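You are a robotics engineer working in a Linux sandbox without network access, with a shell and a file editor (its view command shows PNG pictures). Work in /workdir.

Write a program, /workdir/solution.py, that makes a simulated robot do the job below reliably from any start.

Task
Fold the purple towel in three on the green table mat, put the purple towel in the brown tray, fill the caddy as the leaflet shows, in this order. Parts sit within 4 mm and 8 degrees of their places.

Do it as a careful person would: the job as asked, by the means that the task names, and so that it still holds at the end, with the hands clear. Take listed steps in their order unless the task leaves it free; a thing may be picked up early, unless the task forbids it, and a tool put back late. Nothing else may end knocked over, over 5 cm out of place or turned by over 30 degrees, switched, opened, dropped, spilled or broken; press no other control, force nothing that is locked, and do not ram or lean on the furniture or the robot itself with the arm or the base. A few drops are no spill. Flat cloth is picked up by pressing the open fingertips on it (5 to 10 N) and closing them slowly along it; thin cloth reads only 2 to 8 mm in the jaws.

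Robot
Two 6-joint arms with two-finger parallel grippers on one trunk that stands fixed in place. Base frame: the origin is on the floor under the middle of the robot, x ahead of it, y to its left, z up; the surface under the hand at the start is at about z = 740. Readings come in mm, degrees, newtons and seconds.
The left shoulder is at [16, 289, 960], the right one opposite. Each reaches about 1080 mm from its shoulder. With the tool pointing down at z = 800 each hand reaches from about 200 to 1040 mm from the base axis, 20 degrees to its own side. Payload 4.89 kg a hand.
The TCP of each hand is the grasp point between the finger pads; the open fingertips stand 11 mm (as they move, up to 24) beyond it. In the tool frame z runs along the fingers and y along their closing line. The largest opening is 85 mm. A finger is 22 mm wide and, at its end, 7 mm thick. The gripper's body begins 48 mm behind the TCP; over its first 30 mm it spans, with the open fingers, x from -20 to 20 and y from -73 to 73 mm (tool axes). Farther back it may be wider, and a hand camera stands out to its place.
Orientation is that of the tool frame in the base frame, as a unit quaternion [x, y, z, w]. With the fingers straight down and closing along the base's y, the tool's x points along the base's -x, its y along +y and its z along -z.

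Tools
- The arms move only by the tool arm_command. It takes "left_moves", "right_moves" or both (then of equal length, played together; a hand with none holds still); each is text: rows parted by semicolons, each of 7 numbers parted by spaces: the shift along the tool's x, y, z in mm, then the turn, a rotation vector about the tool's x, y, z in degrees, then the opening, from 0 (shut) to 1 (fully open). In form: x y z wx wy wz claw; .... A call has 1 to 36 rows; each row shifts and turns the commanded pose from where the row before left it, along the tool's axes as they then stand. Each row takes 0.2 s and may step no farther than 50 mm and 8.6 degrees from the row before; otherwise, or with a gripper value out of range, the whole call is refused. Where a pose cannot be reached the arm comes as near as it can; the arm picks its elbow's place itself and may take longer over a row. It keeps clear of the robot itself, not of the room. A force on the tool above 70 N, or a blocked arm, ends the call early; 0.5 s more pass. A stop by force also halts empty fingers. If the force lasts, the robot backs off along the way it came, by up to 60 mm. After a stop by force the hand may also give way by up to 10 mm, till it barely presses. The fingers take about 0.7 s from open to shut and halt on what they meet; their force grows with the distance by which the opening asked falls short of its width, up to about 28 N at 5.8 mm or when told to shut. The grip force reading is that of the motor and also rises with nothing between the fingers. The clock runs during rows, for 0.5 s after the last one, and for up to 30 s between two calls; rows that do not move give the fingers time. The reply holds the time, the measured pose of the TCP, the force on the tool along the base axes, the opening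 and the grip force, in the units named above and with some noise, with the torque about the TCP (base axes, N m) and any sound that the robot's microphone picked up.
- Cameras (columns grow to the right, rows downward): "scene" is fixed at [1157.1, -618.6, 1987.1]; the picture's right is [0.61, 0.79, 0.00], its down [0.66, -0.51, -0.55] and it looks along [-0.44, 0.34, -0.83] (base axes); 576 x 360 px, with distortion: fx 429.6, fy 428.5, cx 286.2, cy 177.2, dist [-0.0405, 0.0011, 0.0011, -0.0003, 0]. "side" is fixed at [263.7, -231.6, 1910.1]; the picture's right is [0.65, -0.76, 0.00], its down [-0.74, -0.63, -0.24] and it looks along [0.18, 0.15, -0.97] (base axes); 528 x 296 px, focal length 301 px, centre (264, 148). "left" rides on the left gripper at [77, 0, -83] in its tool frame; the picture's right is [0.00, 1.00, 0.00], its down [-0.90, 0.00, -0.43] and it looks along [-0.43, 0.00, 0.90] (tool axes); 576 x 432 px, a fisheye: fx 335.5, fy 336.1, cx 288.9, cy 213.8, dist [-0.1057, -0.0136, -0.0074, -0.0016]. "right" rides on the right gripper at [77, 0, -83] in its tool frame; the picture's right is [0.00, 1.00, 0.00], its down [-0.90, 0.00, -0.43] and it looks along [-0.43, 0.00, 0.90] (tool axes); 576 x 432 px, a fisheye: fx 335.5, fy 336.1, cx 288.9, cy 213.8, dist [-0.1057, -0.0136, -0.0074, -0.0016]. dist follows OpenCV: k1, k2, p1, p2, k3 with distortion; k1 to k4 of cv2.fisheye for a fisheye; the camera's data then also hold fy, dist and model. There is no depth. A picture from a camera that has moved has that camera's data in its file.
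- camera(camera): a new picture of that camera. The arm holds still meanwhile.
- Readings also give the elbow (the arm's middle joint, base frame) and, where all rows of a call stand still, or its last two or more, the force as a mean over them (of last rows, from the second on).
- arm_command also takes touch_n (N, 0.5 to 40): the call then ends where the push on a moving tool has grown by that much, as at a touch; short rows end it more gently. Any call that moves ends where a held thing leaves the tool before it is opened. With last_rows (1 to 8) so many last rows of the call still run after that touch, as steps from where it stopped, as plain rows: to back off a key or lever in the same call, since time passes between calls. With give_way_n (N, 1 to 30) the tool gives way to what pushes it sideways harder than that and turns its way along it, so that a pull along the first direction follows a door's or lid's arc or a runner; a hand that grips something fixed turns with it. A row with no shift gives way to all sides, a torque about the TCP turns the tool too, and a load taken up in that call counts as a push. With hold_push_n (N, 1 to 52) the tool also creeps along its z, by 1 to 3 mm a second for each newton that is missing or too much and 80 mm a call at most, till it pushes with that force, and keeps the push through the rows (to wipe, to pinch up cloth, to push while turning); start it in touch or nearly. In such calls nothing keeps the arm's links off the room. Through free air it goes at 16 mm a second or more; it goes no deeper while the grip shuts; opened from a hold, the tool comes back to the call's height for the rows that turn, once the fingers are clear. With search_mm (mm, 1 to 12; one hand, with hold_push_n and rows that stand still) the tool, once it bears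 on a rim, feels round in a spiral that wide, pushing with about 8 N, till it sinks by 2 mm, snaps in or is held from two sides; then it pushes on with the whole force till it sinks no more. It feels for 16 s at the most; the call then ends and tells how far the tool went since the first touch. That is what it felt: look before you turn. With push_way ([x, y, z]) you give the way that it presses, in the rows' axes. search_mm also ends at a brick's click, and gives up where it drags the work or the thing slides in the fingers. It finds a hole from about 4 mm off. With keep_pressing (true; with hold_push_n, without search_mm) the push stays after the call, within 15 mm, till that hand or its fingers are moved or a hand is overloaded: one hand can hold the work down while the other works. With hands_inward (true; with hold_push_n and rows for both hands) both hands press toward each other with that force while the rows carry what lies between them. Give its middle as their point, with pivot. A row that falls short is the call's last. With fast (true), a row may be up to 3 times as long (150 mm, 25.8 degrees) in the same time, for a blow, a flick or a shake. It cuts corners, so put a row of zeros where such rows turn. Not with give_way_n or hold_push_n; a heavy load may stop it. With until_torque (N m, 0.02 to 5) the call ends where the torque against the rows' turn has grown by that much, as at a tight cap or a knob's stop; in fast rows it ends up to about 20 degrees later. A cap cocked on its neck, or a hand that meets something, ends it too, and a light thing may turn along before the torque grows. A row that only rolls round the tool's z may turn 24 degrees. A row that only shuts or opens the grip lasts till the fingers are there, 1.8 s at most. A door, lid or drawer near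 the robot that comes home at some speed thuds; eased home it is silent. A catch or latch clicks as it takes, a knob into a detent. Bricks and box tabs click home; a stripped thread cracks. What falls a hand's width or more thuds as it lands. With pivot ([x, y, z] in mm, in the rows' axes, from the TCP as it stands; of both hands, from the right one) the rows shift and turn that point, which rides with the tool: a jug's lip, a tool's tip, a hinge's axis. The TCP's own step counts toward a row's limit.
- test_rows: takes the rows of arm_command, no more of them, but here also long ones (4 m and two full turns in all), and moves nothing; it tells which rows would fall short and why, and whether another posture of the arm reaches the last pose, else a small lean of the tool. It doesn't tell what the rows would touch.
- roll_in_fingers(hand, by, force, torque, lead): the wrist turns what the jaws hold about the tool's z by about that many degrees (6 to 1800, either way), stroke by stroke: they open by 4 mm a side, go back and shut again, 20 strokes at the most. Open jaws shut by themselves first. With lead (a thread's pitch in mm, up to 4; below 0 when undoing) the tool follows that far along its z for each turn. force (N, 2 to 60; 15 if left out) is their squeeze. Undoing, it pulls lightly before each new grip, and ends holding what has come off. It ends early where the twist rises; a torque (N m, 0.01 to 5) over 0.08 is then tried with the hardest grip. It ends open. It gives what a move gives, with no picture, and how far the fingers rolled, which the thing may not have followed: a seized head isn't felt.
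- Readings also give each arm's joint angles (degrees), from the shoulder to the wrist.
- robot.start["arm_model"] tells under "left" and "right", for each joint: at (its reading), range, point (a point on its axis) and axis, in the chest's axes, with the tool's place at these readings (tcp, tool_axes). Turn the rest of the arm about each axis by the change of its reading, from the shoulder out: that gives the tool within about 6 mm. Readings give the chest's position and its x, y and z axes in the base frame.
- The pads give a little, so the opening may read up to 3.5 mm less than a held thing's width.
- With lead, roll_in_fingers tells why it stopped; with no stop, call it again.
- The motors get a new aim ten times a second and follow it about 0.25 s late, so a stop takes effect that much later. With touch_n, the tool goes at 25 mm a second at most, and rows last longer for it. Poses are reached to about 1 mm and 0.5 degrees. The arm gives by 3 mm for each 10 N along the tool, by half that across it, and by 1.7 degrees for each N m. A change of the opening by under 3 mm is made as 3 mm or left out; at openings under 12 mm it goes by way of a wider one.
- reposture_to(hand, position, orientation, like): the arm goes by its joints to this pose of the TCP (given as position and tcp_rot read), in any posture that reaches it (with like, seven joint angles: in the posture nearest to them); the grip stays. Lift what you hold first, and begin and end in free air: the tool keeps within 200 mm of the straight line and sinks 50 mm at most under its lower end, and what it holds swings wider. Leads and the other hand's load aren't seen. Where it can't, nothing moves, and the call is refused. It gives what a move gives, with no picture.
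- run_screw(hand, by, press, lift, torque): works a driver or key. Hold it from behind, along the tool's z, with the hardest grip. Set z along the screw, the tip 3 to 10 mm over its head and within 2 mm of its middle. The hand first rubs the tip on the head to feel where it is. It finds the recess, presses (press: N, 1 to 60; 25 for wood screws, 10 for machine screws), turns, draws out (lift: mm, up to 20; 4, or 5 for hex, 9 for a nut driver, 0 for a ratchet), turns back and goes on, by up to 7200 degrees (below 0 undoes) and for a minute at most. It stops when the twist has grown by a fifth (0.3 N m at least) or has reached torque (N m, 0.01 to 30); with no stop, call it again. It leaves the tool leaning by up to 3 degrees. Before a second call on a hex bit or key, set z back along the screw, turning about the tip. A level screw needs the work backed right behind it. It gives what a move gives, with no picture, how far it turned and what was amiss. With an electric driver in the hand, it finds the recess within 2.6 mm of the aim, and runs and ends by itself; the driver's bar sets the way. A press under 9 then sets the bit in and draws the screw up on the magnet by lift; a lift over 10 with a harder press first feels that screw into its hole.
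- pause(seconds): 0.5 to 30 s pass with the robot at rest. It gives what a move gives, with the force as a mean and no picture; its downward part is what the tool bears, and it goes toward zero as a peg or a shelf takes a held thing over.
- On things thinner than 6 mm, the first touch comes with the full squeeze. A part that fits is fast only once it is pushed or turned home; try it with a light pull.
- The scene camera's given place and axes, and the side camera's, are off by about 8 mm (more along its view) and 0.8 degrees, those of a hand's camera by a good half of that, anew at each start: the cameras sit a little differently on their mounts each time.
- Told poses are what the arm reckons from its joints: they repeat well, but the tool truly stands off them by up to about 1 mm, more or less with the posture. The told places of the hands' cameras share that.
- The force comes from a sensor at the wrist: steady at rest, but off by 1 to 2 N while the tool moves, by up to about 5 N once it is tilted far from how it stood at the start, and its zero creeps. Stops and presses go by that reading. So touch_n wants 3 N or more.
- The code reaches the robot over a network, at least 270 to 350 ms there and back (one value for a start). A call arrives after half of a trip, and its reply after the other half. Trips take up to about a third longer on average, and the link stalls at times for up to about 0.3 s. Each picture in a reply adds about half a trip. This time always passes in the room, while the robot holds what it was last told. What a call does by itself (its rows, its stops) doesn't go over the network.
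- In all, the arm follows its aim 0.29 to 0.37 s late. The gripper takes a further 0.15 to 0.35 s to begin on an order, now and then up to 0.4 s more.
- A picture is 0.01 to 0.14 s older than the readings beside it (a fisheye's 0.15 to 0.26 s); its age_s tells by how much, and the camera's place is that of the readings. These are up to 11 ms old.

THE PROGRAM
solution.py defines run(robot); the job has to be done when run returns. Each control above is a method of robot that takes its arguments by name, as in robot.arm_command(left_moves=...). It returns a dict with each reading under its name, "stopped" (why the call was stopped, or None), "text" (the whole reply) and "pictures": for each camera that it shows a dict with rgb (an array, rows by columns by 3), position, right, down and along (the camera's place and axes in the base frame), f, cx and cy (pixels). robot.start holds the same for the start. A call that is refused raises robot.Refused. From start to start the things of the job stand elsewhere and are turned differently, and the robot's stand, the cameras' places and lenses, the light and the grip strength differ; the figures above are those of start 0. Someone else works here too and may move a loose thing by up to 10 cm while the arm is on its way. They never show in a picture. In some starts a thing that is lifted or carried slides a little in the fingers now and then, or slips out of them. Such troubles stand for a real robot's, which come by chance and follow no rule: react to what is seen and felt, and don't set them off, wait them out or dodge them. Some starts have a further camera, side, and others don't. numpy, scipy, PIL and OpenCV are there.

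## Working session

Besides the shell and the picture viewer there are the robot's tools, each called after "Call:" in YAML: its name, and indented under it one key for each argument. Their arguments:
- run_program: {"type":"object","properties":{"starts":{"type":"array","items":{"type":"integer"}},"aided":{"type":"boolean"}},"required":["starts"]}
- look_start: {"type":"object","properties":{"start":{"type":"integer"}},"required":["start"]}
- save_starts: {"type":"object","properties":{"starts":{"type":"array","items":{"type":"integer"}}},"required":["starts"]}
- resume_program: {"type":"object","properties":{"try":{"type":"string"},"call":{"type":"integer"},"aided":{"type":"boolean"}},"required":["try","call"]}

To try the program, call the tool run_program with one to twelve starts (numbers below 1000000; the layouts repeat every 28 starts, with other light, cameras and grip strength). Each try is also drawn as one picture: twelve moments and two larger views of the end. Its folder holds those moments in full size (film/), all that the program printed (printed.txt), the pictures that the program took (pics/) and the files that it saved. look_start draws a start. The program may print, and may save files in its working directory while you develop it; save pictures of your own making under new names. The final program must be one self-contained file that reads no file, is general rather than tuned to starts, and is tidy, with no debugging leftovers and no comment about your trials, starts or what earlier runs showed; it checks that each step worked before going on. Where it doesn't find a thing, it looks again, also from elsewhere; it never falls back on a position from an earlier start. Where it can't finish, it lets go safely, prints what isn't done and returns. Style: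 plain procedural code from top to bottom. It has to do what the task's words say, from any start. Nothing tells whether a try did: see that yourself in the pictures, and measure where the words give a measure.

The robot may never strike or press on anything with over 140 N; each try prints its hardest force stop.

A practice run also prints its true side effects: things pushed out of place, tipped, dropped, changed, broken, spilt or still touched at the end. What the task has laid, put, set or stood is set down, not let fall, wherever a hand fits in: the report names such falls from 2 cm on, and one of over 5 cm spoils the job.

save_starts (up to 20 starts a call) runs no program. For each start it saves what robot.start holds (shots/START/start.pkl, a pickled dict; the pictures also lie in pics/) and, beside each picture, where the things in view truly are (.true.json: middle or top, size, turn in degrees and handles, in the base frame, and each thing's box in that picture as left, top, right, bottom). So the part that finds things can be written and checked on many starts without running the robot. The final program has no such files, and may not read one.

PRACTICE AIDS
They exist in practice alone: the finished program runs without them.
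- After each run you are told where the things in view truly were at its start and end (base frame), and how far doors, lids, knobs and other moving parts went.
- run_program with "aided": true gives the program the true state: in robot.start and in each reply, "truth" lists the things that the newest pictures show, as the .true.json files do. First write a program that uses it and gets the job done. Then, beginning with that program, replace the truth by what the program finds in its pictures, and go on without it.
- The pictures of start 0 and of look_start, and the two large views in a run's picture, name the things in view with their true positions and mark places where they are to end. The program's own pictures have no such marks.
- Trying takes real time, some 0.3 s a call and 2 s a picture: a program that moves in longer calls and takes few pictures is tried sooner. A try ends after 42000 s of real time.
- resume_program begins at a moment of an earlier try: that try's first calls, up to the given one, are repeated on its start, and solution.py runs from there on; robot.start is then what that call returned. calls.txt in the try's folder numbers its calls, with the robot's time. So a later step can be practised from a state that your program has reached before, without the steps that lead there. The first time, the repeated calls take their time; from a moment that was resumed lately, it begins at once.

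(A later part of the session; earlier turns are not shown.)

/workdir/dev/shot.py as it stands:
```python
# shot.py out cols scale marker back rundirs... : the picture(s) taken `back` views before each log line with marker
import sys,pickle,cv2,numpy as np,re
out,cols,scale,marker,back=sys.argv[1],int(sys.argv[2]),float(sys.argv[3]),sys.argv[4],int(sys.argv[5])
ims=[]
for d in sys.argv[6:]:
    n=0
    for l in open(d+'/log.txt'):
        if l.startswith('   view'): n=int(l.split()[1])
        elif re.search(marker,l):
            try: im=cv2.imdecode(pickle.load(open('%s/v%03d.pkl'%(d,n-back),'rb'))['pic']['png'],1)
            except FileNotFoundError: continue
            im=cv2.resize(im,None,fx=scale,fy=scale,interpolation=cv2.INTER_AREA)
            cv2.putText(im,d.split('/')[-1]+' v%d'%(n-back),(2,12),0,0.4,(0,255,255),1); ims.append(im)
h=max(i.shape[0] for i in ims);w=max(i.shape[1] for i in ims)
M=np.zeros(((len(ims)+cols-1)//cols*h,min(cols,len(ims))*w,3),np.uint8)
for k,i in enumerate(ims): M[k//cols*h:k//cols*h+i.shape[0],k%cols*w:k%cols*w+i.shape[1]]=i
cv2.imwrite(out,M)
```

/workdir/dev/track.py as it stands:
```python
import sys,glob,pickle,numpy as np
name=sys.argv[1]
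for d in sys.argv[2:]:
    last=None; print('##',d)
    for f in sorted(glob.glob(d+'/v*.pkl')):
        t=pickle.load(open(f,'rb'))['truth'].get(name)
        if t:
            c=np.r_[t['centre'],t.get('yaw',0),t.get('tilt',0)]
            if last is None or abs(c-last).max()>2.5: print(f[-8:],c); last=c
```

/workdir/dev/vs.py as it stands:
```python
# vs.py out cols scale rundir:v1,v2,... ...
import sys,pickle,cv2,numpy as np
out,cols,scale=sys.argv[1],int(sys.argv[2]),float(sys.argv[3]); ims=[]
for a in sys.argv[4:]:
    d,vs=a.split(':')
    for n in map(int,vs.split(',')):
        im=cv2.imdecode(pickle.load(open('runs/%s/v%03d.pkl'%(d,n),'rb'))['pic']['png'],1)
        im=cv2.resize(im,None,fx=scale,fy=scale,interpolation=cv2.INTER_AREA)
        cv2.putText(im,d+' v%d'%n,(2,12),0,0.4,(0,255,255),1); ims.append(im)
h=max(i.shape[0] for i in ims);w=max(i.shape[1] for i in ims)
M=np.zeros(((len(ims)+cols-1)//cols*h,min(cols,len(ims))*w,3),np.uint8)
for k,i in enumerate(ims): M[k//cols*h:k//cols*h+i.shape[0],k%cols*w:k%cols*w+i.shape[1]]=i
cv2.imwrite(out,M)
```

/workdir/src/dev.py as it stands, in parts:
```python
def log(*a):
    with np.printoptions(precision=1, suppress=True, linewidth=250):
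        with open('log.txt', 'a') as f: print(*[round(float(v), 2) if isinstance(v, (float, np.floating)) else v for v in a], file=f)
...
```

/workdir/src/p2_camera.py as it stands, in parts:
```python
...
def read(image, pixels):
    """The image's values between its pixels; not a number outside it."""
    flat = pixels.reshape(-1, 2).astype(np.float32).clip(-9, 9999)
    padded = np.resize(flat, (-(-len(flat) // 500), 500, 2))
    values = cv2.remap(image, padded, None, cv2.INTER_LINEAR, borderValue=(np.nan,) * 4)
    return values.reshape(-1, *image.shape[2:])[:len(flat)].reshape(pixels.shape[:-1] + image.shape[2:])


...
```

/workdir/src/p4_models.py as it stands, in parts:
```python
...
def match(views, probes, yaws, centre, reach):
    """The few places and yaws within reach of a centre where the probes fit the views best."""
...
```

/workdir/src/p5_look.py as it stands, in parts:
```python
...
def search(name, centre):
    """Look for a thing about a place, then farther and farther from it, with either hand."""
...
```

View /tmp/a.png

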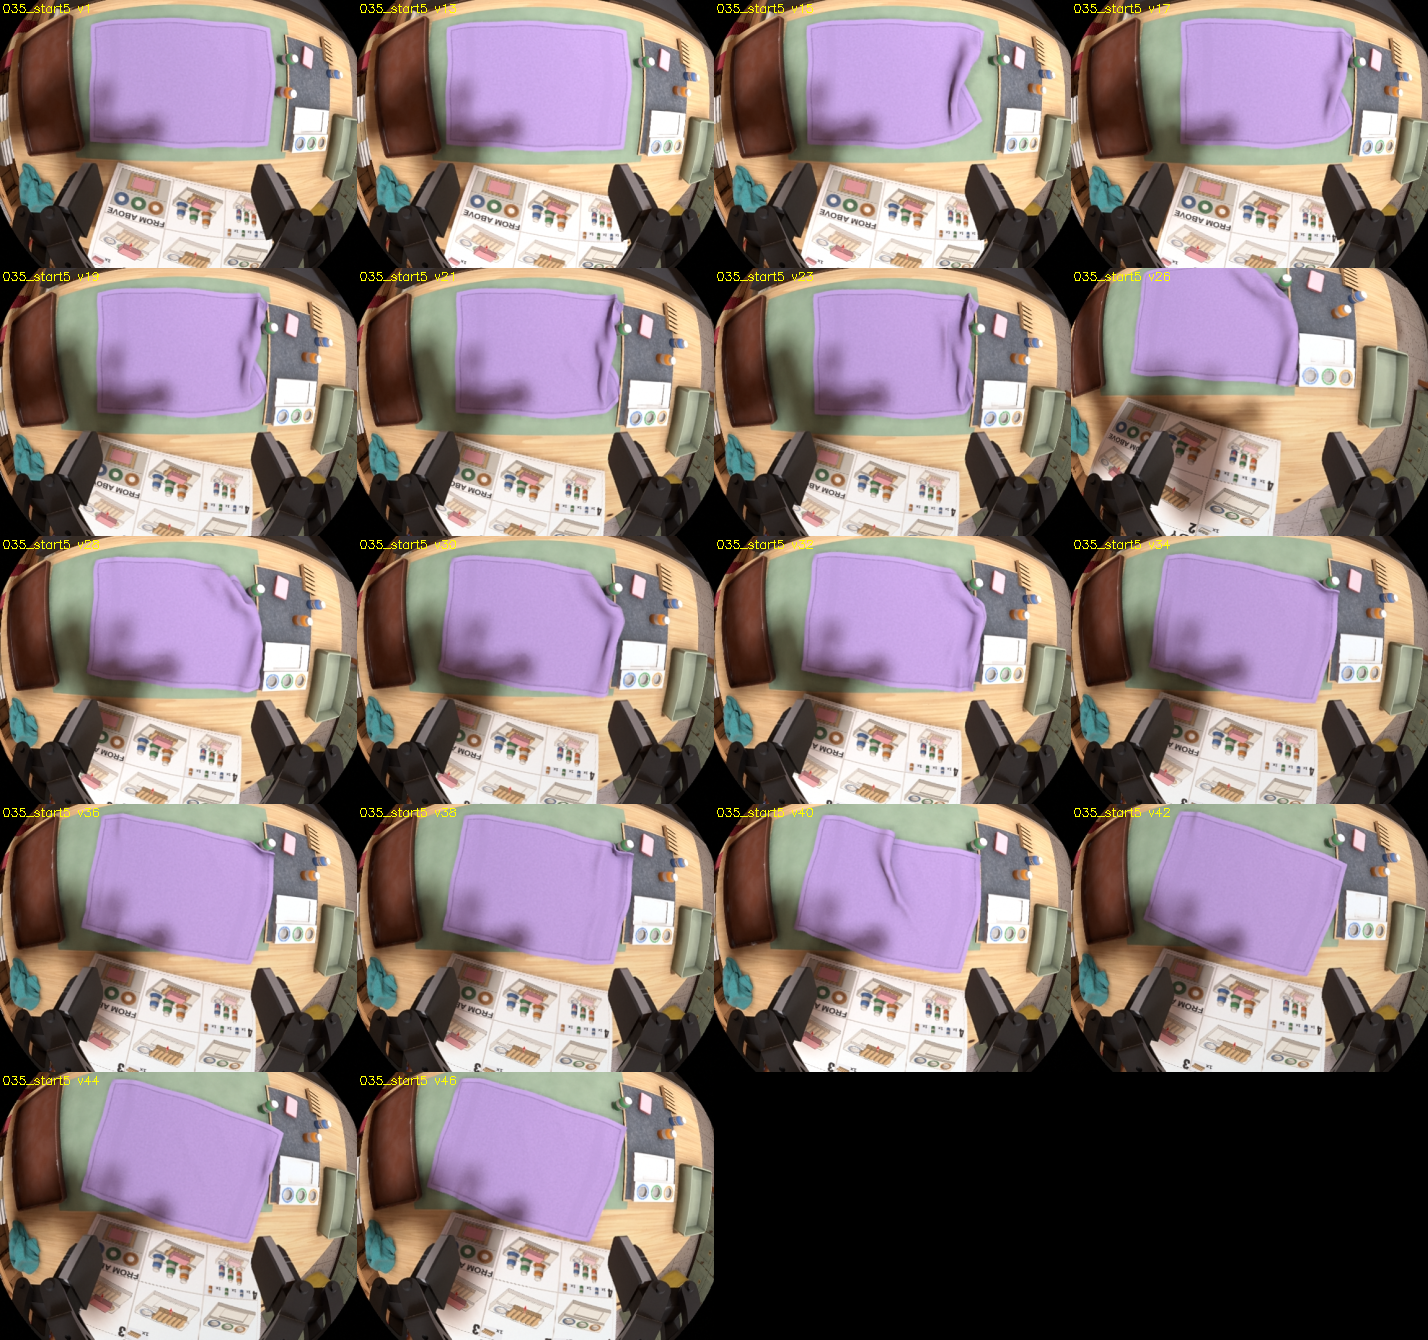

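```bash
cd /workdir && python3 dev/shot.py /tmp/a.png 4 0.62 "TOWEL seen" 0 runs/035_start13; grep -E "TOWEL true|^ARC|^HANG " runs/035_start13/log.txt | sed -E 's/ hull.*\]\]//; s/  +/ /g' | head -40
```

```text
TOWEL true [[349, -433, 744], [647, -436, 743], [655, 6, 744], [357, 9, 743]] 745.0 1.0
TOWEL true [[349, -433, 744], [647, -436, 743], [655, 6, 744], [357, 9, 743]] 745.0 1.0
ARC 1 30 [-101.2 -101.2]
TOWEL true [[346, -417, 744], [645, -424, 743], [647, -244, 752], [351, -233, 755]] 761.0 0.7
ARC -1 -30 [127.2 126.2]
TOWEL true [[402, -251, 771], [628, -435, 743], [644, -263, 752], [353, -247, 756]] 772.0 0.5
HANG 1 [ 629.3 -345.5 992. ] [ 0. 0. -1.]
TOWEL true [[369, -354, 743], [643, -418, 743], [637, -248, 752], [347, -222, 751]] 776.0 0.66
HANG 1 [ 627.5 -331.8 992. ] [ 0. 0. -1.]
TOWEL true [[368, -357, 743], [644, -420, 743], [642, -239, 751], [354, -225, 765]] 776.0 0.65
HANG 1 [ 618.8 -327. 992. ] [ 0. 0. -1.]
TOWEL true [[362, -353, 743], [646, -414, 743], [646, -229, 752], [352, -223, 755]] 763.0 0.68
HANG 1 [ 620.3 -321.3 992. ] [ 0. 0. -1.]
TOWEL true [[359, -351, 743], [641, -397, 743], [641, -230, 751], [348, -213, 753]] 766.0 0.65
ARC -1 -30 [113.3 113.3]
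TOWEL true [[364, -165, 761], [651, -102, 775], [658, -156, 750], [368, -218, 752]] 776.0 0.33
TOWEL true [[364, -165, 761], [651, -102, 775], [658, -156, 750], [368, -218, 752]] 776.0 0.33
TOWEL true [[639, -562, 1098], [731, -542, 825], [688, -614, 813], [598, -588, 1078]] 1098.0 0.1
TOWEL true [[368, -629, 803], [647, -548, 781], [653, -623, 757], [372, -653, 757]] 804.0 0.26
```

View /tmp/a.png

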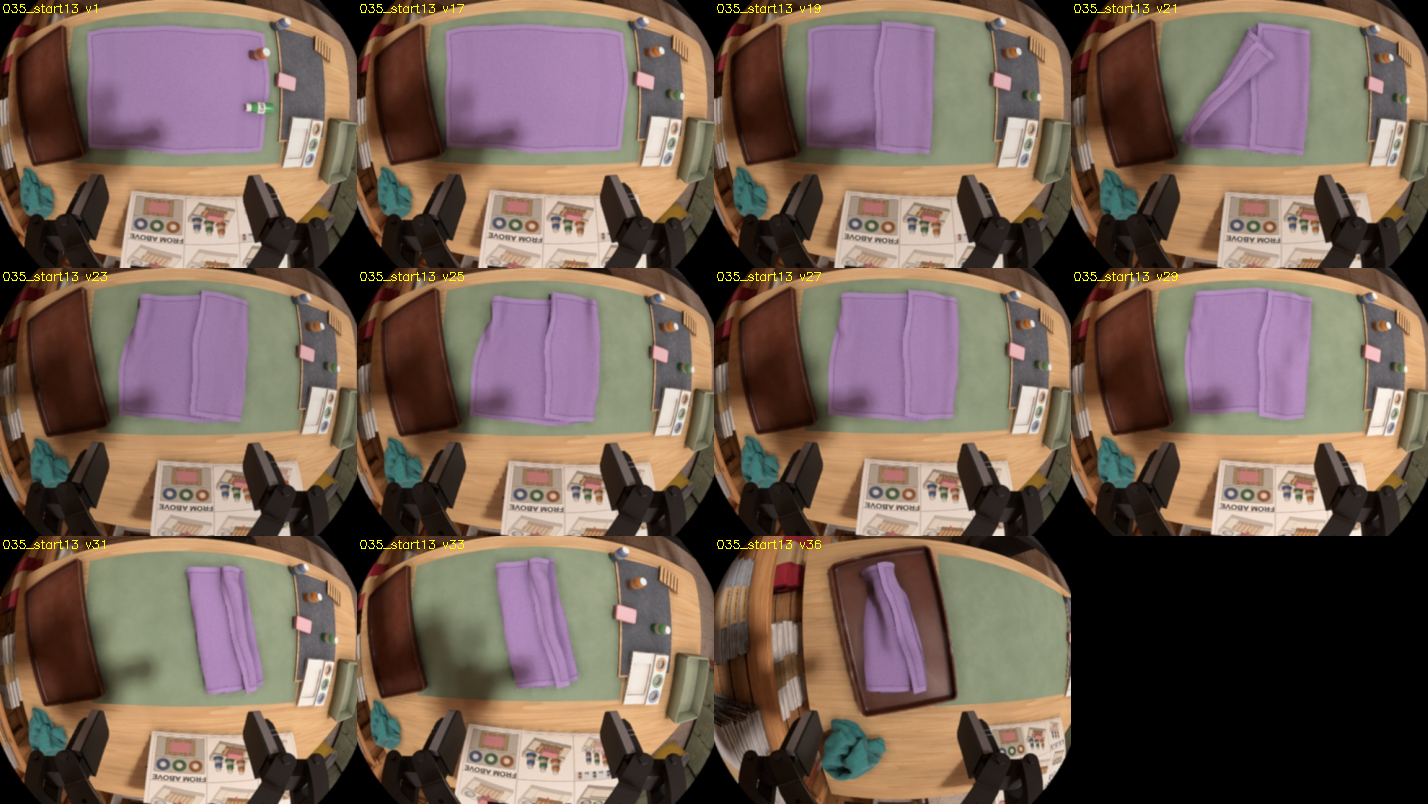

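```bash
cd /workdir && grep -v -E "calibrate|detect" runs/035_start25/log.txt | sed -E 's/ e \[[^]]*\]//g; s/  +/ /g' | awk '/^IN TRAY/{f=1} f' | grep -E "PICK|PLACE|home\?|seated|set down|searched|FAILED|NO WAY|CLEAR|NOT FOUND" | cut -c1-170 | head -70; grep -c "left the tool" runs/0{26,27,28,29,30,31,32,33,34,35}*/log.txt | grep -v ":0" | tr '\n' ' '; grep -c "^CARRY -\?1" runs/0{34,35}*/log.txt | tr '\n' ' '; sed -n 1,3p runs/035_start8/calls.txt; grep -n -E " 2(7[6-9]|8[0-9]|9[0-9])\.[0-9]" runs/035_start8/calls.txt | cut -c1-100
```

```text
CLEAR []
PICK drainer left 57.74 [-0.2 0.2 -1. ] -46.79 (52, 74)
PLACE drainer True [531.4 156.9 757.1] [-0.4 0. -0.9] -4.05
 set down True -0.65
 home? drainer 0.91 [-0.5 -0.6 -0.2] [-0.8 -0.9 0.9]
 seated drainer [532. 157.2 765.5] tilt 2.17 yaw 176.58 ERR [-0. 0.2 0.5] dtilt 2.17 dyaw 0.58
PICK soap left 15.16 [-0.1 0. -1. ] -74.54 (36, 58)
PLACE soap True [531.4 156.5 773.7] [ 0. 0. -1.] -4.38
 set down True 1.01
 home? drainer 0.47 [-0.3 -0.1 -1. ] [ 0.8 -1.1 0.9]
 seated drainer [531.9 157.1 766.6] tilt 2.34 yaw 176.46 ERR [-0.1 0.1 1.6] dtilt 2.34 dyaw 0.46
 home? soap 0.88 [ 0.3 -0.5 -1.9] [1.3 0.4 0.4]
 seated soap [531.2 156.9 783.1] tilt 1.4 yaw 175.95 ERR [ 0.2 -0.1 1.1] dtilt 1.4 dyaw -0.05
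PICK green left 10.96 [ 0. 0. -1.] -59.44 (26, 48)
PLACE green True [526.8 98.4 757.3] [-0. 0. -1.] -64.44
 set down True 0.9
 home? drainer 0.45 [-0.4 -0.4 -1.3] [ 0. -1.6 1.2]
 seated drainer [532. 157.1 766. ] tilt 2.95 yaw 176.81 ERR [-0. 0.1 1. ] dtilt 2.95 dyaw 0.81
 home? soap 0.87 [ 0.5 -0.7 -1.2] [ 0.4 -0.8 0.1]
 seated soap [531.1 156.8 783.6] tilt 2.18 yaw 175.64 ERR [ 0.1 -0.2 1.6] dtilt 2.18 dyaw -0.36
 home? green 0.71 [ 0.1 -1.6 0.7] [ 0.2 0. -0. ]
 seated green [526.8 98.5 794.2] tilt 2.18 yaw 175.55 ERR [-0.2 0.5 1.2] dtilt 2.18 dyaw 0
PICK blue left 8.59 [ 0. -0. -1.] -29.85 (26, 48)
PLACE blue True [481.9 101.7 757.7] [-0. 0. -1.] -19.55
 set down True 0.14
 home? drainer 0.44 [-0.3 -0.3 -2.8] [ 1. -1.1 1.5]
 seated drainer [532.1 157.7 765.8] tilt 2.76 yaw 177.0 ERR [0.1 0.7 0.8] dtilt 2.76 dyaw 1.0
 home? soap 0.89 [ 0.6 -0.6 -2. ] [ 1.6 -0.2 0.1]
 seated soap [531.2 157.1 784.1] tilt 1.86 yaw 175.55 ERR [0.2 0.1 2.1] dtilt 1.86 dyaw -0.45
 home? green 0.64 [ 0.3 -2.2 0.3] [ 0.1 -0. -0. ]
 seated green [526.9 98.9 794.1] tilt 3.25 yaw 175.39 ERR [-0.1 0.9 1.1] dtilt 3.25 dyaw 0
 home? blue 0.67 [ 0.4 -1.7 -0.4] [0.1 0.1 0. ]
 seated blue [481.9 102.2 793.7] tilt 3.2 yaw 175.39 ERR [0.9 1.2 0.7] dtilt 3.2 dyaw 0
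PICK orange left 8.21 [-0. -0. -1.] -14.94 (26, 48)
PLACE orange True [571.7 95.2 757.3] [ 0. 0.1 -1. ] -19.67
 set down True -0.17
 home? orange 0.66 [ 0.1 -3.6 -0.7] [0.1 0. 0. ]
 seated orange [571.8 96.2 792.7] tilt 5.56 yaw 175.56 ERR [-0.2 1.2 -0.3] dtilt 5.56 dyaw 0
 home? blue 0.62 [ 0.4 -2.9 -0.7] [0.1 0. 0. ]
 seated blue [481.7 102.5 792.9] tilt 5.55 yaw 175.56 ERR [-0.3 1.5 -0.1] dtilt 5.55 dyaw 0
 home? soap 0.85 [ 0.6 -1.2 -3.6] [ 0.2 -1.1 0. ]
 seated soap [531.1 157.1 784.6] tilt 5.58 yaw 175.71 ERR [0.1 0.1 2.6] dtilt 5.58 dyaw -0.29
 home? green 0.59 [-0. -3.1 -0.2] [0.1 0. 0. ]
 seated green [527. 99.1 793.3] tilt 5.56 yaw 175.56 ERR [0. 1.1 0.3] dtilt 5.56 dyaw 0
 home? drainer 0.46 [-0.3 0.8 -4.3] [ 2.7 -1.3 1. ]
 seated drainer [531.9 157.2 766.4] tilt 3.29 yaw 176.62 ERR [-0.1 0.2 1.4] dtilt 3.29 dyaw 0.62
PICK soap left 22.76 [-0. 0. -1.] -94.47 (56, 78)
PLACE soap False [377.6 158.9 748. ] [ 0. -0. -1.] -90.0
 set down True -0.08
PICK green left 7.83 [-0. 0.1 -1. ] -19.59 (26, 48)
 NOT FOUND green [527.0, 98.0, 793.0]
PICK green left 8.16 [ 0.1 -0. -1. ] -15.53 (26, 48)
PLACE green False [416.7 236.9 748. ] [-0. 0. -1.] -15.15
 set down True 2.03
PICK orange left 7.83 [-0. 0.1 -1. ] -19.59 (26, 48)
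PLACE orange False [338.7 237. 748. ] [ 0. -0. -1.] -14.71
 set down True -0.1
PICK green left 8.18 [ 0. -0. -1.] -15.25 (26, 48)
PLACE green False [416.7 236.9 748. ] [ 0. -0. -1.] -15.2
 set down True 0.37
PICK green left 8.18 [-0. 0. -1.] -15.2 (26, 48)
PLACE green False [416.7 236.9 748. ] [ 0. -0. -1.] -14.58
 set down True 0.15
PICK green left 8.2 [ 0. -0. -1.] -15.01 (26, 48)
PLACE green False [416.7 236.9 748. ] [-0. 0. -1.] -14.84
 set down True -0.2
PICK green left 8.21 [-0. -0. -1.] -14.86 (26, 48)
PLACE green False [416.7 236.9 748. ] [ 0. -0. -1.] -15.0
 set down True -0.28
PICK green left 8.21 [ 0. 0. -1.] -14.94 (26, 48)
runs/034_start0/log.txt:1 runs/035_start13/log.txt:1 runs/035_start14/log.txt:2 runs/035_start25/log.txt:2 runs/035_start5/log.txt:1 runs/035_start8/log.txt:6 runs/034_start0/log.txt:1 runs/034_start1/log.txt:0 runs/034_start16/log.txt:1 runs/034_start26/log.txt:1 runs/034_start27/log.txt:2 runs/034_start8/log.txt:0 runs/035_start1/log.txt:1 runs/035_start12/log.txt:1 runs/035_start13/log.txt:1 runs/035_start14/log.txt:1 runs/035_start19/log.txt:1 runs/035_start2/log.txt:1 runs/035_start23/log.txt:0 runs/035_start24/log.txt:1 runs/035_start25/log.txt:1 runs/035_start5/log.txt:0 runs/035_start6/log.txt:1 runs/035_start8/log.txt:1 1 3.1 s arm_command
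2 5.1 s arm_command
3 5.5 s camera
113:113 276.4 s arm_command
114:114 277.7 s pause
115:115 280.5 s arm_command
116:116 284.6 s arm_command
117:117 287.2 s arm_command
118:118 287.5 s camera
119:119 294.1 s arm_command
120:120 296.3 s arm_command
121:121 298.3 s arm_command
122:122 298.6 s camera
```

```bash
cd /workdir && python3 dev/track.py "white soap caddy" runs/035_start14; grep -v -E "calibrate|detect" runs/035_start14/log.txt | sed -E 's/ e \[[^]]*\]//g; s/  +/ /g' | awk '/^IN TRAY/{f=1} f' | grep -E "PICK|PLACE|set down|searched|FAILED|NO WAY|CLEAR|NOT FOUND|felt|seen|found caddy|view|touch_n|search_mm|last look" | cut -c1-150 | tr '\n' '|' | sed 's/| view/ v/g' | tr '|' '\n' | head -64; echo; grep -h -E "set down|searched" runs/035_*/log.txt | awk '{printf "%s ", ($1=="set"? $4 : $0)}'; grep -B1 -A1 "left the tool" runs/035_start14/log.txt | sed -E 's/ e \[[^]]*\]//g; s/  +/ /g'| cut -c1-250
```

```text
## runs/035_start14
v001.pkl [500. 182. 759. -92.   0.]
v037.pkl [493. 184. 759. -91.   0.]
 view 31 left  v 32 left 
 found caddy [500.1 181.9 759.1] tilt 0.85 yaw -91.65 ERR [ 0.1 -0.1 0.1] dtilt 0.85 dyaw 0.35
CLEAR []
PICK drainer left 34.12 [-0.1 -0.1 -1. ] 24.03 (52, 74) v 33 left  v 34 left  v 35 left 
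 last look 0.8 [-0.3 -0.9 0. ]
 t=331.8 l [298.8 261. 778.3] F [0.1 0. 0.2] w 73.9 {'touch_n': 5} 
PLACE drainer True [475.1 182.7 757. ] [-0. 0. -1.] 88.35 v 36 left 
 felt drainer [471.7 183.8 792.7] tilt 1.1 yaw 88.21 ERR [ 0.7 -0.2 0.7] dtilt 0.1 dyaw 0.21
 seen drainer [471.6 184.1 791.3] tilt 1.11 yaw 88.21 ERR [ 0.6 0.1 -0.7] dtilt 0.11 dyaw 0.21
 found caddy [499.6 182. 759.1] tilt 0.86 yaw -91.47 ERR [-0.4 -0. 0.1] dtilt 0.86 dyaw 0.53
 t=344.1 l [472.1 180.6 790.8] F [ 1.2 -0.2 0.5] w 52.1 {'touch_n': 4} stopped in row 7 (left hand): the force on the tool changed by as much as was a
 set down True 2.9
 t=363.1 l [466.2 183.2 784.7] F [ 4.2 -4.8 7.4] w 52.1 {'hold_push_n': 6, 'search_mm': 4, 'push_way': [np.float64(-0.0039030979420985133), np.float64
 searched [-9.1 4.6 -3.3] v 37 left  v 38 left 
 found caddy [492.3 184.5 760. ] tilt 1.96 yaw -91.32 ERR [-0.7 0.5 1. ] dtilt 1.96 dyaw -0.32
PICK soap left 17.12 [-0.1 0. -1. ] 59.03 (36, 58) v 39 left  v 40 left  v 41 left 
 last look 0.73 [-0.7 -1.3 0. ]
 t=393.5 l [327.8 116.7 776.8] F [ 1. -0.2 0.4] w 58.5 {'touch_n': 5} 
PLACE soap True [467.8 185. 774.3] [-0. -0. -1.] 88.68 v 42 left 
 felt soap [467.1 185.6 811.2] tilt 2.43 yaw 88.86 ERR [ 0.1 -0.4 1.2] dtilt -0.57 dyaw -0.14
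 seen soap [466.7 185.8 809. ] tilt 2.56 yaw 88.9 ERR [-0.3 -0.2 -1. ] dtilt -0.44 dyaw -0.1
 found caddy [491.6 184.4 760. ] tilt 1.95 yaw -91.16 ERR [-1.4 0.4 1. ] dtilt 1.95 dyaw -0.16
 t=404.8 l [467.2 185.3 802.5] F [0.6 0.2 0.2] w 36.1 {'touch_n': 4} stopped in row 5 (left hand): the force on the tool changed by as much as was ask
 set down True -2.6 v 43 left  v 44 left 
 found caddy [492.4 184.4 759.8] tilt 1.92 yaw -91.31 ERR [-0.6 0.4 0.8] dtilt 1.92 dyaw -0.31
PICK green left 8.21 [ 0. 0. -1.] -14.83 (26, 48) v 45 left  v 46 left  v 47 left 
 last look 0.77 [-0.5 0.2 0. ]
 t=434.0 l [384.9 328.1 793.4] F [ 0.1 -0.1 0.5] w 47.9 {'touch_n': 5} 
PLACE green True [526.3 183.6 756.7] [-0. 0. -1.] -16.34 v 48 left 
 felt green [527.9 182.9 820. ] tilt 2.17 yaw -16.32 ERR [-0.1 -0.1 -0. ] dtilt 0.17 dyaw 0
 seen green [527.7 182.8 818.7] tilt 1.55 yaw -16.31 ERR [-0.3 -0.2 -1.3] dtilt -0.45 dyaw 0
 found caddy [492.2 184.6 759.8] tilt 1.93 yaw -91.54 ERR [-0.8 0.6 0.8] dtilt 1.93 dyaw -0.54
 t=446.3 l [528.3 183.8 810.9] F [ 0.6 -0.1 0.4] w 25.5 {'touch_n': 4} stopped in row 12 (left hand): the force on the tool changed by as much as was 
 set down True -0.33 v 49 left  v 50 left 
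 found caddy [492.3 184.5 760.4] tilt 2.32 yaw -91.35 ERR [-0.7 0.5 1.4] dtilt 2.32 dyaw -0.35
PICK blue left 10.68 [ 0. 0. -1.] 15.98 (26, 48) v 51 left  v 52 left  v 53 left 
 last look 0.76 [-0.2 -0.2 0. ]
 t=476.7 l [397.1 246.7 800.7] F [0.9 0.3 0.4] w 48.4 {'touch_n': 5} 
PLACE blue True [525.1 138.7 756.9] [-0. 0. -1.] 73.42 v 54 left 
 felt blue [525.6 137.7 820.2] tilt 2.67 yaw 73.33 ERR [ 0.6 -0.3 -0.8] dtilt 0.67 dyaw 0
 seen blue [525.5 138.1 820.1] tilt 2.61 yaw 73.32 ERR [ 0.5 0.1 -0.9] dtilt 0.61 dyaw 0
 found caddy [491.6 184.1 760.3] tilt 2.31 yaw -90.53 ERR [-1.4 0.1 1.3] dtilt 2.31 dyaw 0.47
 t=490.2 l [527.2 138.4 810.1] F [0.7 0.3 1.4] w 26.0 {'touch_n': 4} stopped in row 12 (left hand): the force on the tool changed by as much as was as
 set down True -0.2 v 55 left  v 56 left 
 found caddy [492.1 184.4 760.2] tilt 1.79 yaw -91.51 ERR [-0.9 0.4 1.2] dtilt 1.79 dyaw -0.51
PICK orange left 8.18 [-0. -0. -1.] -15.27 (26, 48) v 57 left  v 58 left  v 59 left 
 last look 0.85 [-0.1 0.1 0. ]
 t=519.3 l [368.5 186. 800.5] F [ 1.1 -0.2 0.4] w 47.9 {'touch_n': 5} 
PLACE orange True [527.2 228.4 756.6] [-0. -0. -1.] -76.63 v 60 left 
 felt orange [527.2 228.9 820.5] tilt 1.77 yaw -61.65 ERR [ 0.2 -0.1 -0.5] dtilt -0.23 dyaw 0
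 seen orange [527. 228.8 819.9] tilt 1.98 yaw -61.63 ERR [ 0. -0.2 -1.1] dtilt -0.02 dyaw 0
 found caddy [491.3 184.7 760.2] tilt 1.79 yaw -92.22 ERR [-1.7 0.7 1.2] dtilt 1.79 dyaw -1.22
 t=532.5 l [528.1 229.5 809.8] F [2. 0.4 1.1] w 25.5 {'touch_n': 4} stopped in row 12 (left hand): the force on the tool changed by as much as was ask
 set down True 0.01 v 61 left  v 62 left 
 found caddy [492. 184.3 760.1] tilt 2.04 yaw -91.52 ERR [-1. 0.3 1.1] dtilt 2.04 dyaw -0.52

-0.63 1.98 -1.22 -0.42 0.39 0.14 0.11 -0.13 0.06 0.91 -0.4 0.26 0.5 0.39 -0.34 1.97 0.65 9.29    searched [-2.8  2.1 -0.5] -0.78 -0.49 -0.71 -0.16 2.9    searched [-9.1  4.6 -3.3] -2.6 -0.33 -0.2 0.01 0.21 -0.83 -0.87 -0.76 0.36 0.06 0.27 -0.5 -0.64 1.48 2.2 1.18 0.94 -0.28 -0.27 -0.37 1.56 0.7 -0.2 1.99 0.17 5.62 -0.22 0.66 -0.13 0.75 -0.65 1.01 0.9 0.14 -0.17 -0.08 2.03 -0.1 0.37 0.15 -0.2 -0.28 0.39 0.07 0.09 0.16 0.34 0.11 -0.48 -0.42 0.03 -0.47 0.77 -0.06 1.61 0.16 -0.55 0.02 0.05 0.2  changed area 0.0
 t=165.2 l [ 266.5 -350.4 769.2] F [0.4 0. 2.4] w 8.1 r [ 523.4 -349.7 768.2] F [-0.8 -0.1 2.4] w 9.2 {'hold_push_n': 7.0} stopped in row 11 (right hand): the held thing left the tool; the commanded pose is now th 
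 t=169.4 l [ 266.2 -350.7 874.9] F [-0.1 0. -0.5] w 33.9 r [ 523.1 -349.7 875. ] F [ 0.1 0.1 -1. ] w 33.9 
--
 changed area 0.0
 t=196.3 l [ 268.4 -352.8 768.1] F [-0.1 -0.2 2.5] w 19.6 r [ 521. -351.8 767.7] F [-0.1 0. 2.1] w 21.3 {'hold_push_n': 7.5} stopped in row 9 (left hand): the held thing left the tool; the commanded pose is now the 
 t=200.4 l [ 268.6 -352.9 874.5] F [-0.3 -0.3 -0.5] w 34.4 r [ 521.1 -351.9 874.6] F [ 0. 0. -0.5] w 33.6 
```

```bash
cd /workdir && python3 - <<'E'
import re,glob,numpy as np
for d in sorted(glob.glob('runs/035_*')):
    L=open(d+'/log.txt').read().split('\n'); o=[];p=[]
    for i,l in enumerate(L):
        if l.startswith(('   in hand','   last look')):
            m=next(x for x in L[i::-1] if x.startswith('   t='))
            (o if 'hand' in l else p).append(round(float(np.linalg.norm(list(map(float,re.search(r' e \[([^\]]*)\]',m).group(1).split())))),1))
    q=[]
    for i,l in enumerate(L):
        if l.startswith('   set down'):
            m=[x for x in L[i::-1] if x.startswith('   t=')][1]
            q.append(round(float(np.linalg.norm(list(map(float,re.search(r' e \[([^\]]*)\]',m).group(1).split())))),1))
    print(d[9:],'pick',p,'hover',o,'above rim',q)
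E
grep -A8 "^PLACE drainer" runs/035_start14/log.txt | sed -E 's/  +/ /g' | cut -c1-150
```

```text
start1 pick [0.3, 3.5, 0.7, 0.5, 1.3, 1.2] hover [0.3, 4.7, 1.0, 0.4, 0.8, 1.0] above rim [0.1, 4.4, 0.8, 0.6, 0.7, 0.9]
start12 pick [0.7, 0.8, 3.2, 0.7, 0.5, 0.2, 0.5, 0.5] hover [0.5, 1.3, 3.7, 0.9, 0.7, 0.7, 1.0] above rim [0.9, 1.2, 3.5, 1.0, 1.1, 0.6, 0.8]
start13 pick [0.7, 1.0, 3.6, 1.0, 0.6, 1.2, 2.2] hover [0.4, 0.5, 3.8, 0.5, 0.7, 1.2, 1.3] above rim [0.7, 0.9, 4.2, 0.7, 1.1, 0.5, 1.4]
start14 pick [0.1, 0.8, 4.6, 1.2, 1.0, 0.8, 0.9] hover [0.9, 1.9, 3.6, 1.3, 1.1, 1.5, 1.0] above rim [0.5, 1.3, 3.6, 2.1, 0.8, 1.4, 1.3]
start19 pick [1.1, 1.2, 0.6, 1.2, 0.8, 1.0, 0.8, 0.6, 0.6] hover [0.5, 2.2, 0.6, 0.4, 1.0, 1.0, 1.8, 1.6, 1.3] above rim [0.5, 1.4, 0.5, 0.6, 0.6, 0.9, 1.3, 1.6, 1.0]
start2 pick [0.5, 3.5, 3.3, 0.9, 0.6, 0.7, 0.8] hover [0.3, 3.1, 0.2, 0.8, 0.3, 1.2] above rim [0.6, 3.0, 0.5, 1.0, 0.8, 1.7]
start23 pick [0.6, 1.0, 1.5] hover [0.9, 1.6] above rim [0.6, 1.8]
start24 pick [0.5, 0.8, 0.6, 2.3, 0.8, 0.7, 0.7, 0.8] hover [0.6, 1.0, 0.5, 4.1, 0.9, 0.4, 0.5, 0.4] above rim [1.2, 1.2, 0.3, 3.6, 1.1, 0.7, 0.5, 0.3]
start25 pick [0.9, 2.4, 1.3, 1.2, 0.5, 1.1, 1.1, 0.9, 1.0, 0.7, 0.9, 0.2, 0.7, 0.4, 0.7, 0.2] hover [1.0, 0.8, 0.7, 1.1, 0.7, 1.3, 0.6, 0.9, 1.5, 0.4, 0.7, 0.7, 0.7, 0.4, 1.0, 0.9] above rim [1.1, 1.0, 0.5, 1.1, 1.0, 1.2, 1.1, 0.2, 1.2, 0.5, 0.6, 0.9, 0.9, 0.7, 0.9, 0.8]
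start5 pick [0.6] hover [0.7] above rim [0.6]
start6 pick [0.7, 0.5, 2.1, 0.9, 0.9, 0.8, 0.6] hover [0.9, 0.7, 3.1, 0.5, 0.9, 0.8, 1.1] above rim [1.5, 0.7, 2.7, 1.1, 1.6, 0.8, 0.7]
start8 pick [0.3, 3.2, 0.5, 0.5, 0.6, 0.9, 0.6] hover [0.5, 4.5, 1.4, 0.5, 1.1, 1.1, 0.4] above rim [0.6, 4.7, 1.0, 0.9, 1.1, 0.6, 0.9]
PLACE drainer True [475.1 182.7 757. ] [-0. 0. -1.] 88.35
 t=339.4 l [472. 180.4 814.3] e [-3.4 1.1 -0.3] F [ 0.9 -0.1 0.1] w 52.1 
 view 36 left 
 in hand 0.87 [-0.3 0.1 1.3] [-0. -0. -0.]
 felt drainer [471.7 183.8 792.7] tilt 1.1 yaw 88.21 ERR [ 0.7 -0.2 0.7] dtilt 0.1 dyaw 0.21
 seen drainer [471.6 184.1 791.3] tilt 1.11 yaw 88.21 ERR [ 0.6 0.1 -0.7] dtilt 0.11 dyaw 0.21
 caddy under it 0.96 [-0.5 0.1 -0. ]
 found caddy [499.6 182. 759.1] tilt 0.86 yaw -91.47 ERR [-0.4 -0. 0.1] dtilt 0.86 dyaw 0.53
 t=341.8 l [472. 180.5 798.9] e [-3.2 1.5 -0.6] F [0.3 0.2 0. ] w 52.1 
```

```bash
cd /workdir && cat > dev/homes.py <<'E'
import re,glob,sys,numpy as np,collections
D=collections.defaultdict(list)
for d in sys.argv[1:]:
    for l in open(d+'/log.txt'):
        m=re.match(r'   home\? (\w+) ([\d.]+) \[([^\]]*)\] \[([^\]]*)\]',l)
        if m:
            p=np.array(m[3].split(),float); D[m[1]].append((float(m[2]),np.hypot(*p[:2]),abs(p[2]),np.linalg.norm(np.array(m[4].split(),float))))
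        m=re.match(r'   (caddy under it|in hand|last look|caddy again) ([\d.]+) \[([^\]]*)\]',l)
        if m: p=np.array(m[3].split(),float); D[m[1]].append((float(m[2]),np.hypot(*p[:2]),abs(p[2]),0))
for k,v in D.items():
    v=np.array(v); print(k,len(v),'share',np.sort(v[:,0])[:7],'xy',np.sort(v[:,1])[-5:].round(1),'z',np.sort(v[:,2])[-5:].round(1),'rot',np.sort(v[:,3])[-3:].round(1))
E
python3 dev/homes.py runs/035_*; grep -h -A1 "^mount" runs/035_*/log.txt | grep found | sed -E 's/  +/ /g' | cut -c1-120;  grep -h -A9 "^IN TRAY" runs/035_*/log.txt | grep "found caddy" | sed -E 's/  +/ /g' | cut -c1-120; grep -h -B3 "GRASP FAILED" runs/035_*/log.txt | sed -E 's/  +/ /g' | cut -c1-150
```

```text
last look 86 share [0.   0.17 0.26 0.35 0.48 0.67 0.67] xy [1.  1.1 1.5 2.2 2.9] z [0. 0. 0. 0. 0.] rot [0. 0. 0.]
in hand 83 share [0.39 0.47 0.49 0.55 0.56 0.58 0.58] xy [1.2 1.3 1.4 1.7 2.3] z [2.2 2.4 2.5 4.  7.4] rot [0. 0. 0.]
caddy under it 50 share [0.58 0.6  0.61 0.61 0.63 0.64 0.65] xy [0.8 0.8 0.9 0.9 1.1] z [0.  0.  0.  0.  0.1] rot [0. 0. 0.]
drainer 50 share [0.44 0.44 0.45 0.45 0.45 0.46 0.46] xy [2.1 2.1 2.2 2.3 2.3] z [3.  3.3 3.3 3.5 4.3] rot [3.8 4.  4.5]
soap 40 share [0.85 0.85 0.87 0.88 0.88 0.89 0.89] xy [1.8 1.8 1.8 2.1 2.1] z [2.1 2.1 2.1 2.3 3.6] rot [2.1 2.2 2.6]
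green 30 share [0.59 0.64 0.71 0.72 0.74 0.75 0.75] xy [2.1 2.1 2.2 2.5 3.1] z [0.6 0.6 0.6 0.7 1. ] rot [0.2 0.2 0.2]
blue 20 share [0.62 0.67 0.77 0.77 0.8  0.83 0.88] xy [1.6 1.7 2.1 2.1 2.9] z [1.  1.3 1.4 1.4 1.6] rot [0.2 0.2 0.2]
orange 10 share [0.66 0.75 0.79 0.8  0.81 0.83 0.86] xy [1.4 1.5 2.2 2.7 3.6] z [0.5 0.7 0.7 0.8 0.8] rot [0.1 0.2 0.3]
 found caddy [696.9 3.3 759.2] tilt 0.63 yaw -56.94 ERR [-0.1 0.3 0.2] dtilt 0.63 dyaw 0.06
 found caddy [694.5 213.4 759.1] tilt 8.72 yaw -87.8 ERR [-0.5 -0.6 0.1] dtilt 0.72 dyaw 0.2
 found caddy [635.6 136.8 759.7] tilt 6.02 yaw -1.59 ERR [ 0.6 -0.2 0.7] dtilt 0.02 dyaw 0.41
 found caddy [500.1 181.9 758.9] tilt 0.9 yaw -91.69 ERR [ 0.1 -0.1 -0.1] dtilt 0.9 dyaw 0.31
 found caddy [749.6 97.8 759.7] tilt 6.32 yaw -108.9 ERR [ 0.6 -0.2 0.7] dtilt 0.32 dyaw 0.1
 found caddy [710.4 136.4 759.2] tilt 0.79 yaw 154.33 ERR [0.4 0.4 0.2] dtilt 0.79 dyaw 0.33
 found caddy [675.2 97.7 759. ] tilt 0.61 yaw 33.44 ERR [ 0.2 -0.3 -0. ] dtilt 0.61 dyaw -0.56
 found caddy [676.3 139.1 760.1] tilt 0.71 yaw 94.73 ERR [1.3 0.1 1.1] dtilt 0.71 dyaw -0.27
 found caddy [529.4 131.8 759.6] tilt 0.77 yaw 175.61 ERR [ 0.4 -0.2 0.6] dtilt 0.77 dyaw -0.39
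 found caddy [509.9 142.3 759.5] tilt 0.92 yaw -90.06 ERR [-1.1 0.3 0.5] dtilt 0.92 dyaw -0.06
 found caddy [714.4 122.9 759.1] tilt 0.63 yaw 168.7 ERR [-0.6 -1.1 0.1] dtilt 0.63 dyaw -0.3
 found caddy [658.2 169.2 759.9] tilt 0.86 yaw -90.69 ERR [0.2 0.2 0.9] dtilt 0.86 dyaw 0.31
 found caddy [696.9 3.1 759.1] tilt 0.57 yaw -56.94 ERR [-0.1 0.1 0.1] dtilt 0.57 dyaw 0.06
 found caddy [694.7 213.4 759. ] tilt 8.62 yaw -87.83 ERR [-0.3 -0.6 -0. ] dtilt 0.62 dyaw 0.17
 found caddy [635.5 136.8 759.6] tilt 6.04 yaw -1.58 ERR [ 0.5 -0.2 1.6] dtilt 0.04 dyaw 0.42
 found caddy [500.1 181.9 759.1] tilt 0.85 yaw -91.65 ERR [ 0.1 -0.1 0.1] dtilt 0.85 dyaw 0.35
 found caddy [749.7 97.9 760. ] tilt 6.33 yaw -108.88 ERR [ 0.7 -0.1 1. ] dtilt 0.33 dyaw 0.12
 found caddy [710.4 136.3 759.3] tilt 0.44 yaw 154.31 ERR [0.4 0.3 0.3] dtilt 0.44 dyaw 0.31
 found caddy [676.2 139. 759.9] tilt 0.74 yaw 94.71 ERR [1.2 0. 0.9] dtilt 0.74 dyaw -0.29
 found caddy [529.5 131.9 759.3] tilt 0.74 yaw 175.61 ERR [ 0.5 -0.1 0.3] dtilt 0.74 dyaw -0.39
 found caddy [714.7 123.3 759.5] tilt 0.56 yaw 168.63 ERR [-0.3 -0.7 0.5] dtilt 0.56 dyaw -0.37
 found caddy [658.2 169.3 759.8] tilt 0.79 yaw -90.75 ERR [0.2 0.3 0.8] dtilt 0.79 dyaw 0.25
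 t=313.9 l [558.3 204.3 808. ] e [ 0.3 -0.6 -0.3] F [-0.1 -0.8 1.1] w 58.0 
 view 37 left 
 last look 0.0 [-0. 0. 0.]
GRASP FAILED False 58.0
--
 t=293.2 l [443.4 293.4 795. ] e [-1. -0.1 -3.4] F [0.8 0.8 0.4] w 74.1 
 view 32 left 
 last look 0.17 [0.8 0.6 0. ]
GRASP FAILED False 74.1
--
 t=155.9 l [446.2 -22.9 803.6] e [-0. -0.5 -0.9] F [-0.3 -0.4 0.1] w 58.0 
 view 24 left 
 last look 0.26 [-0.2 0.2 0. ]
GRASP FAILED False 58.0
```

```bash
cd /workdir && grep -h -E -B1 -A7 "in hand [0-9.]+ \[.* -?(7\.4|4\. |2\.[45])\]" runs/035_*/log.txt | sed -E 's/ e \[[^]]*\]//g; s/  +/ /g' | cut -c1-130; python3 dev/vs.py /tmp/a.png 3 0.8 035_start12:37 035_start2:32 035_start23:24
```

```text
 view 59 right 
 in hand 0.39 [ 2.3 -0.2 4. ] [ 0. 2.7 -0. ]
 felt blue [512.6 161.4 813.8] tilt 0.19 yaw 150.06 ERR [ 0.6 -0.6 -0.2] dtilt -0.81 dyaw 0
 seen blue [510.2 162.7 812.7] tilt 2.72 yaw 150.07 ERR [-1.8 0.7 -1.3] dtilt 1.72 dyaw 0
 t=519.2 r [527.5 152.4 804. ] F [1.7 1.3 3. ] w 25.5 
 t=521.6 r [527.8 152.7 796.2] F [1.2 1.1 4.6] w 25.5 {'touch_n': 4} stopped in row 7 (right hand): the force on the tool changed 
 set down True 0.27
 t=524.3 r [527.5 152.5 797. ] F [1.6 1. 3.5] w 25.5 
 t=528.0 r [603.4 106.3 875.2] F [1.9 1.9 2.9] w 35.7 
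--
 view 12 left 
 in hand 0.86 [1.3 0. 7.4] [-0. 1.4 -0. ]
 felt soap [538.4 182.4 785.8] tilt 0.17 yaw 180.0 ERR [0.4 0.4 8.8] dtilt 0.17 dyaw -0.0
 seen soap [538.5 183.5 778.4] tilt 1.36 yaw 180.0 ERR [0.5 1.5 1.4] dtilt 1.36 dyaw -0.0
 t=64.8 l [538.1 182. 787.8] F [ 0.4 0.1 -0.2] w 56.0 
 t=66.7 l [538.7 181.4 782.3] F [0.1 0.2 0.8] w 56.0 {'touch_n': 4} stopped in row 5 (left hand): the force on the tool changed by
 set down True 1.48
 t=69.3 l [538.6 181.5 782.3] F [0.3 0.3 0.4] w 56.0 
 t=72.7 l [538. 183.4 875.3] F [ 0.4 0.3 -0.7] w 65.9 
--
 view 75 left 
 in hand 0.49 [ 0.2 0. -2.4] [-0. 1.4 0. ]
 felt green [417.6 236.6 811.7] tilt 0.4 yaw 59.75 ERR [ 3.6 -1.4 -2.3] dtilt -15.6 dyaw 0
 seen green [418.3 236.5 814.1] tilt 1.01 yaw 59.75 ERR [ 4.3 -1.5 0.1] dtilt -14.99 dyaw 0
 t=661.3 l [416.3 236.8 806.6] F [-0.4 -0.5 0. ] w 25.6 
 t=663.2 l [416.6 237.4 801.5] F [-0.3 -0.4 0.3] w 25.6 {'touch_n': 4} stopped in row 5 (left hand): the force on the tool changed
 set down True 2.03
 t=665.8 l [416.6 237.4 801.5] F [-0.6 -0.5 0.2] w 25.6 
 t=669.1 l [415.1 237.3 875.2] F [-0.1 -0.2 0.3] w 35.5 
--
 view 67 left 
 in hand 0.86 [0.2 0.3 2.5] [-0. 2.1 -0. ]
 felt soap [634. 169.5 811.3] tilt 1.06 yaw 89.03 ERR [0. 0.5 2.3] dtilt -2.94 dyaw 0.03
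 seen soap [633.7 169.6 808.7] tilt 2.31 yaw 89.06 ERR [-0.3 0.6 -0.3] dtilt -1.69 dyaw 0.06
 caddy under it 0.98 [-0.8 0.1 -0. ]
 found caddy [657.6 169.3 760.1] tilt 0.88 yaw -90.6 ERR [-0.4 0.3 1.1] dtilt 0.88 dyaw 0.4
 t=814.9 l [634. 169.5 812.4] F [-0.2 0.7 -0.8] w 36.1 
 t=817.1 l [634.2 168.6 805. ] F [0.3 0.2 0.2] w 36.1 {'touch_n': 4} stopped in row 6 (left hand): the force on the tool changed b
 set down True -0.55
```

View /tmp/a.png

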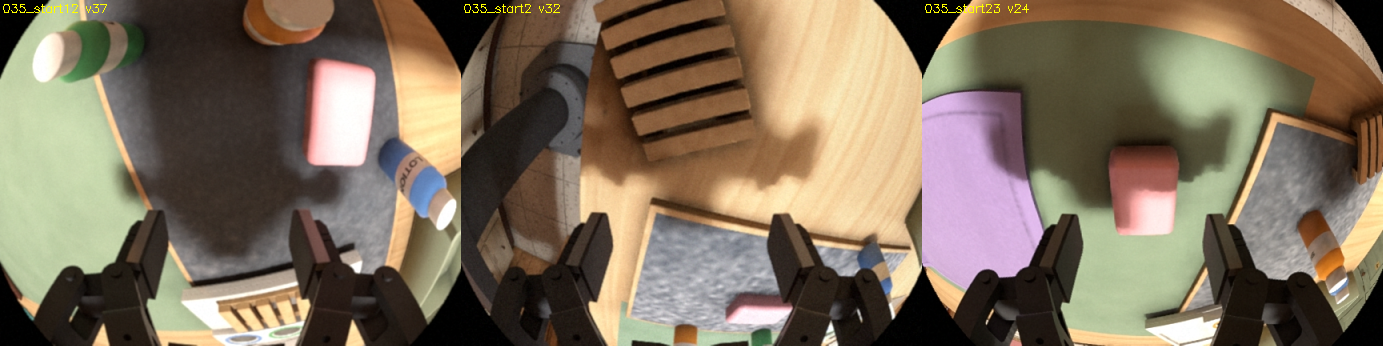

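```bash
cd /workdir && cat > dev/slides.py <<'E'
import re,glob,sys,numpy as np
n=0
for d in sys.argv[1:]:
    try: L=open(d+'/log.txt').read().split('\n')
    except FileNotFoundError: continue
    for i,l in enumerate(L):
        if l.startswith('   felt') and 'ERR' in l:
            n+=1
            f=lambda l:(np.array(re.search(r'ERR \[([^\]]*)\]',l)[1].split(),float),float(re.search(r'dtilt (\S+)',l)[1]))
            a,b=f(l),f(L[i+1])
            if np.linalg.norm(a[0])>2.8 or abs(a[1])>4 or np.linalg.norm(b[0])>2.5: print(d[5:],L[i-2].split()[1:],l.split()[1],L[i-1].split()[2],'felt',*a,'seen',*b,next((x.strip() for x in L[i:] if 'set down' in x),''))
        if 'CARRY FAILED' in l: print(d,'CARRY FAILED')
print(n)
E
python3 dev/slides.py runs/0*
```

```text
020_start38 ['24', 'left'] green 0.66 felt [-0.2  0.6 -5.5] -0.73 seen [ 0.5 -0.1 -3.5] -1.5 set down True 12.51
020_start38 ['37', 'left'] orange 0.41 felt [-0.4 -1.4  0.2] -4.86 seen [-0.4  0.4 -0.6] -2.99 set down True -0.17
020_start38 ['45', 'left'] orange 0.64 felt [-0.7  0.3 -3.7] -0.69 seen [ 0.3  0.3 -3.2] 0.41 set down True 7.0
020_start38 ['50', 'left'] orange 0.49 felt [ 0.3  0.8 -2.1] -1.75 seen [-0.2  0.9 -2.7] -1.75 set down True 9.83
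020_start38 ['61', 'left'] orange 0.39 felt [-0.5 -0.1 -3.4] -0.7 seen [ 0.1 -0.1 -2.8] 0.02 set down True 0.26
020_start50 ['13', 'left'] drainer 0.8 felt [-0.5 -0.7  3.4] -0.11 seen [-0.4 -1.3 -0.6] 0.01 set down True 0.52
020_start50 ['33', 'left'] blue 0.26 felt [ 0.  -0.2 11.4] -2.43 seen [-0.2  0.3 11.7] -1.62 set down True 16.47
020_start50 ['44', 'left'] blue 0.55 felt [ 0.3  0.2 -3.5] -1.06 seen [ 0.7 -0.2 -2.5] 0.99 set down True 13.76
020_start50 ['60', 'left'] orange 0.61 felt [-0.2  0.7 -3.9] 0.83 seen [-0.2 -0.1 -2.3] 1.89 set down True 3.37
020_start50 ['76', 'left'] orange 0.6 felt [-0.2 -0.1 -3.5] -0.31 seen [-0.1 -0.4 -2.2] 1.49 set down True 15.93
025_start22 ['10', 'left'] soap 0.9 felt [-0.9  1.1  5.7] -1.78 seen [-1.   0.7  1.3] -0.62 set down True 1.15
035_start2 ['12', 'left'] soap 0.86 felt [0.4 0.4 8.8] 0.17 seen [0.5 1.5 1.4] 1.36 set down True 1.48
035_start24 ['45', 'left'] soap 0.85 felt [-1.  -0.5  3.8] -4.15 seen [-0.9 -0.4  2.7] -4.34 set down True 5.62
035_start25 ['75', 'left'] green 0.49 felt [ 3.6 -1.4 -2.3] -15.6 seen [ 4.3 -1.5  0.1] -14.99 set down True 2.03
143
```

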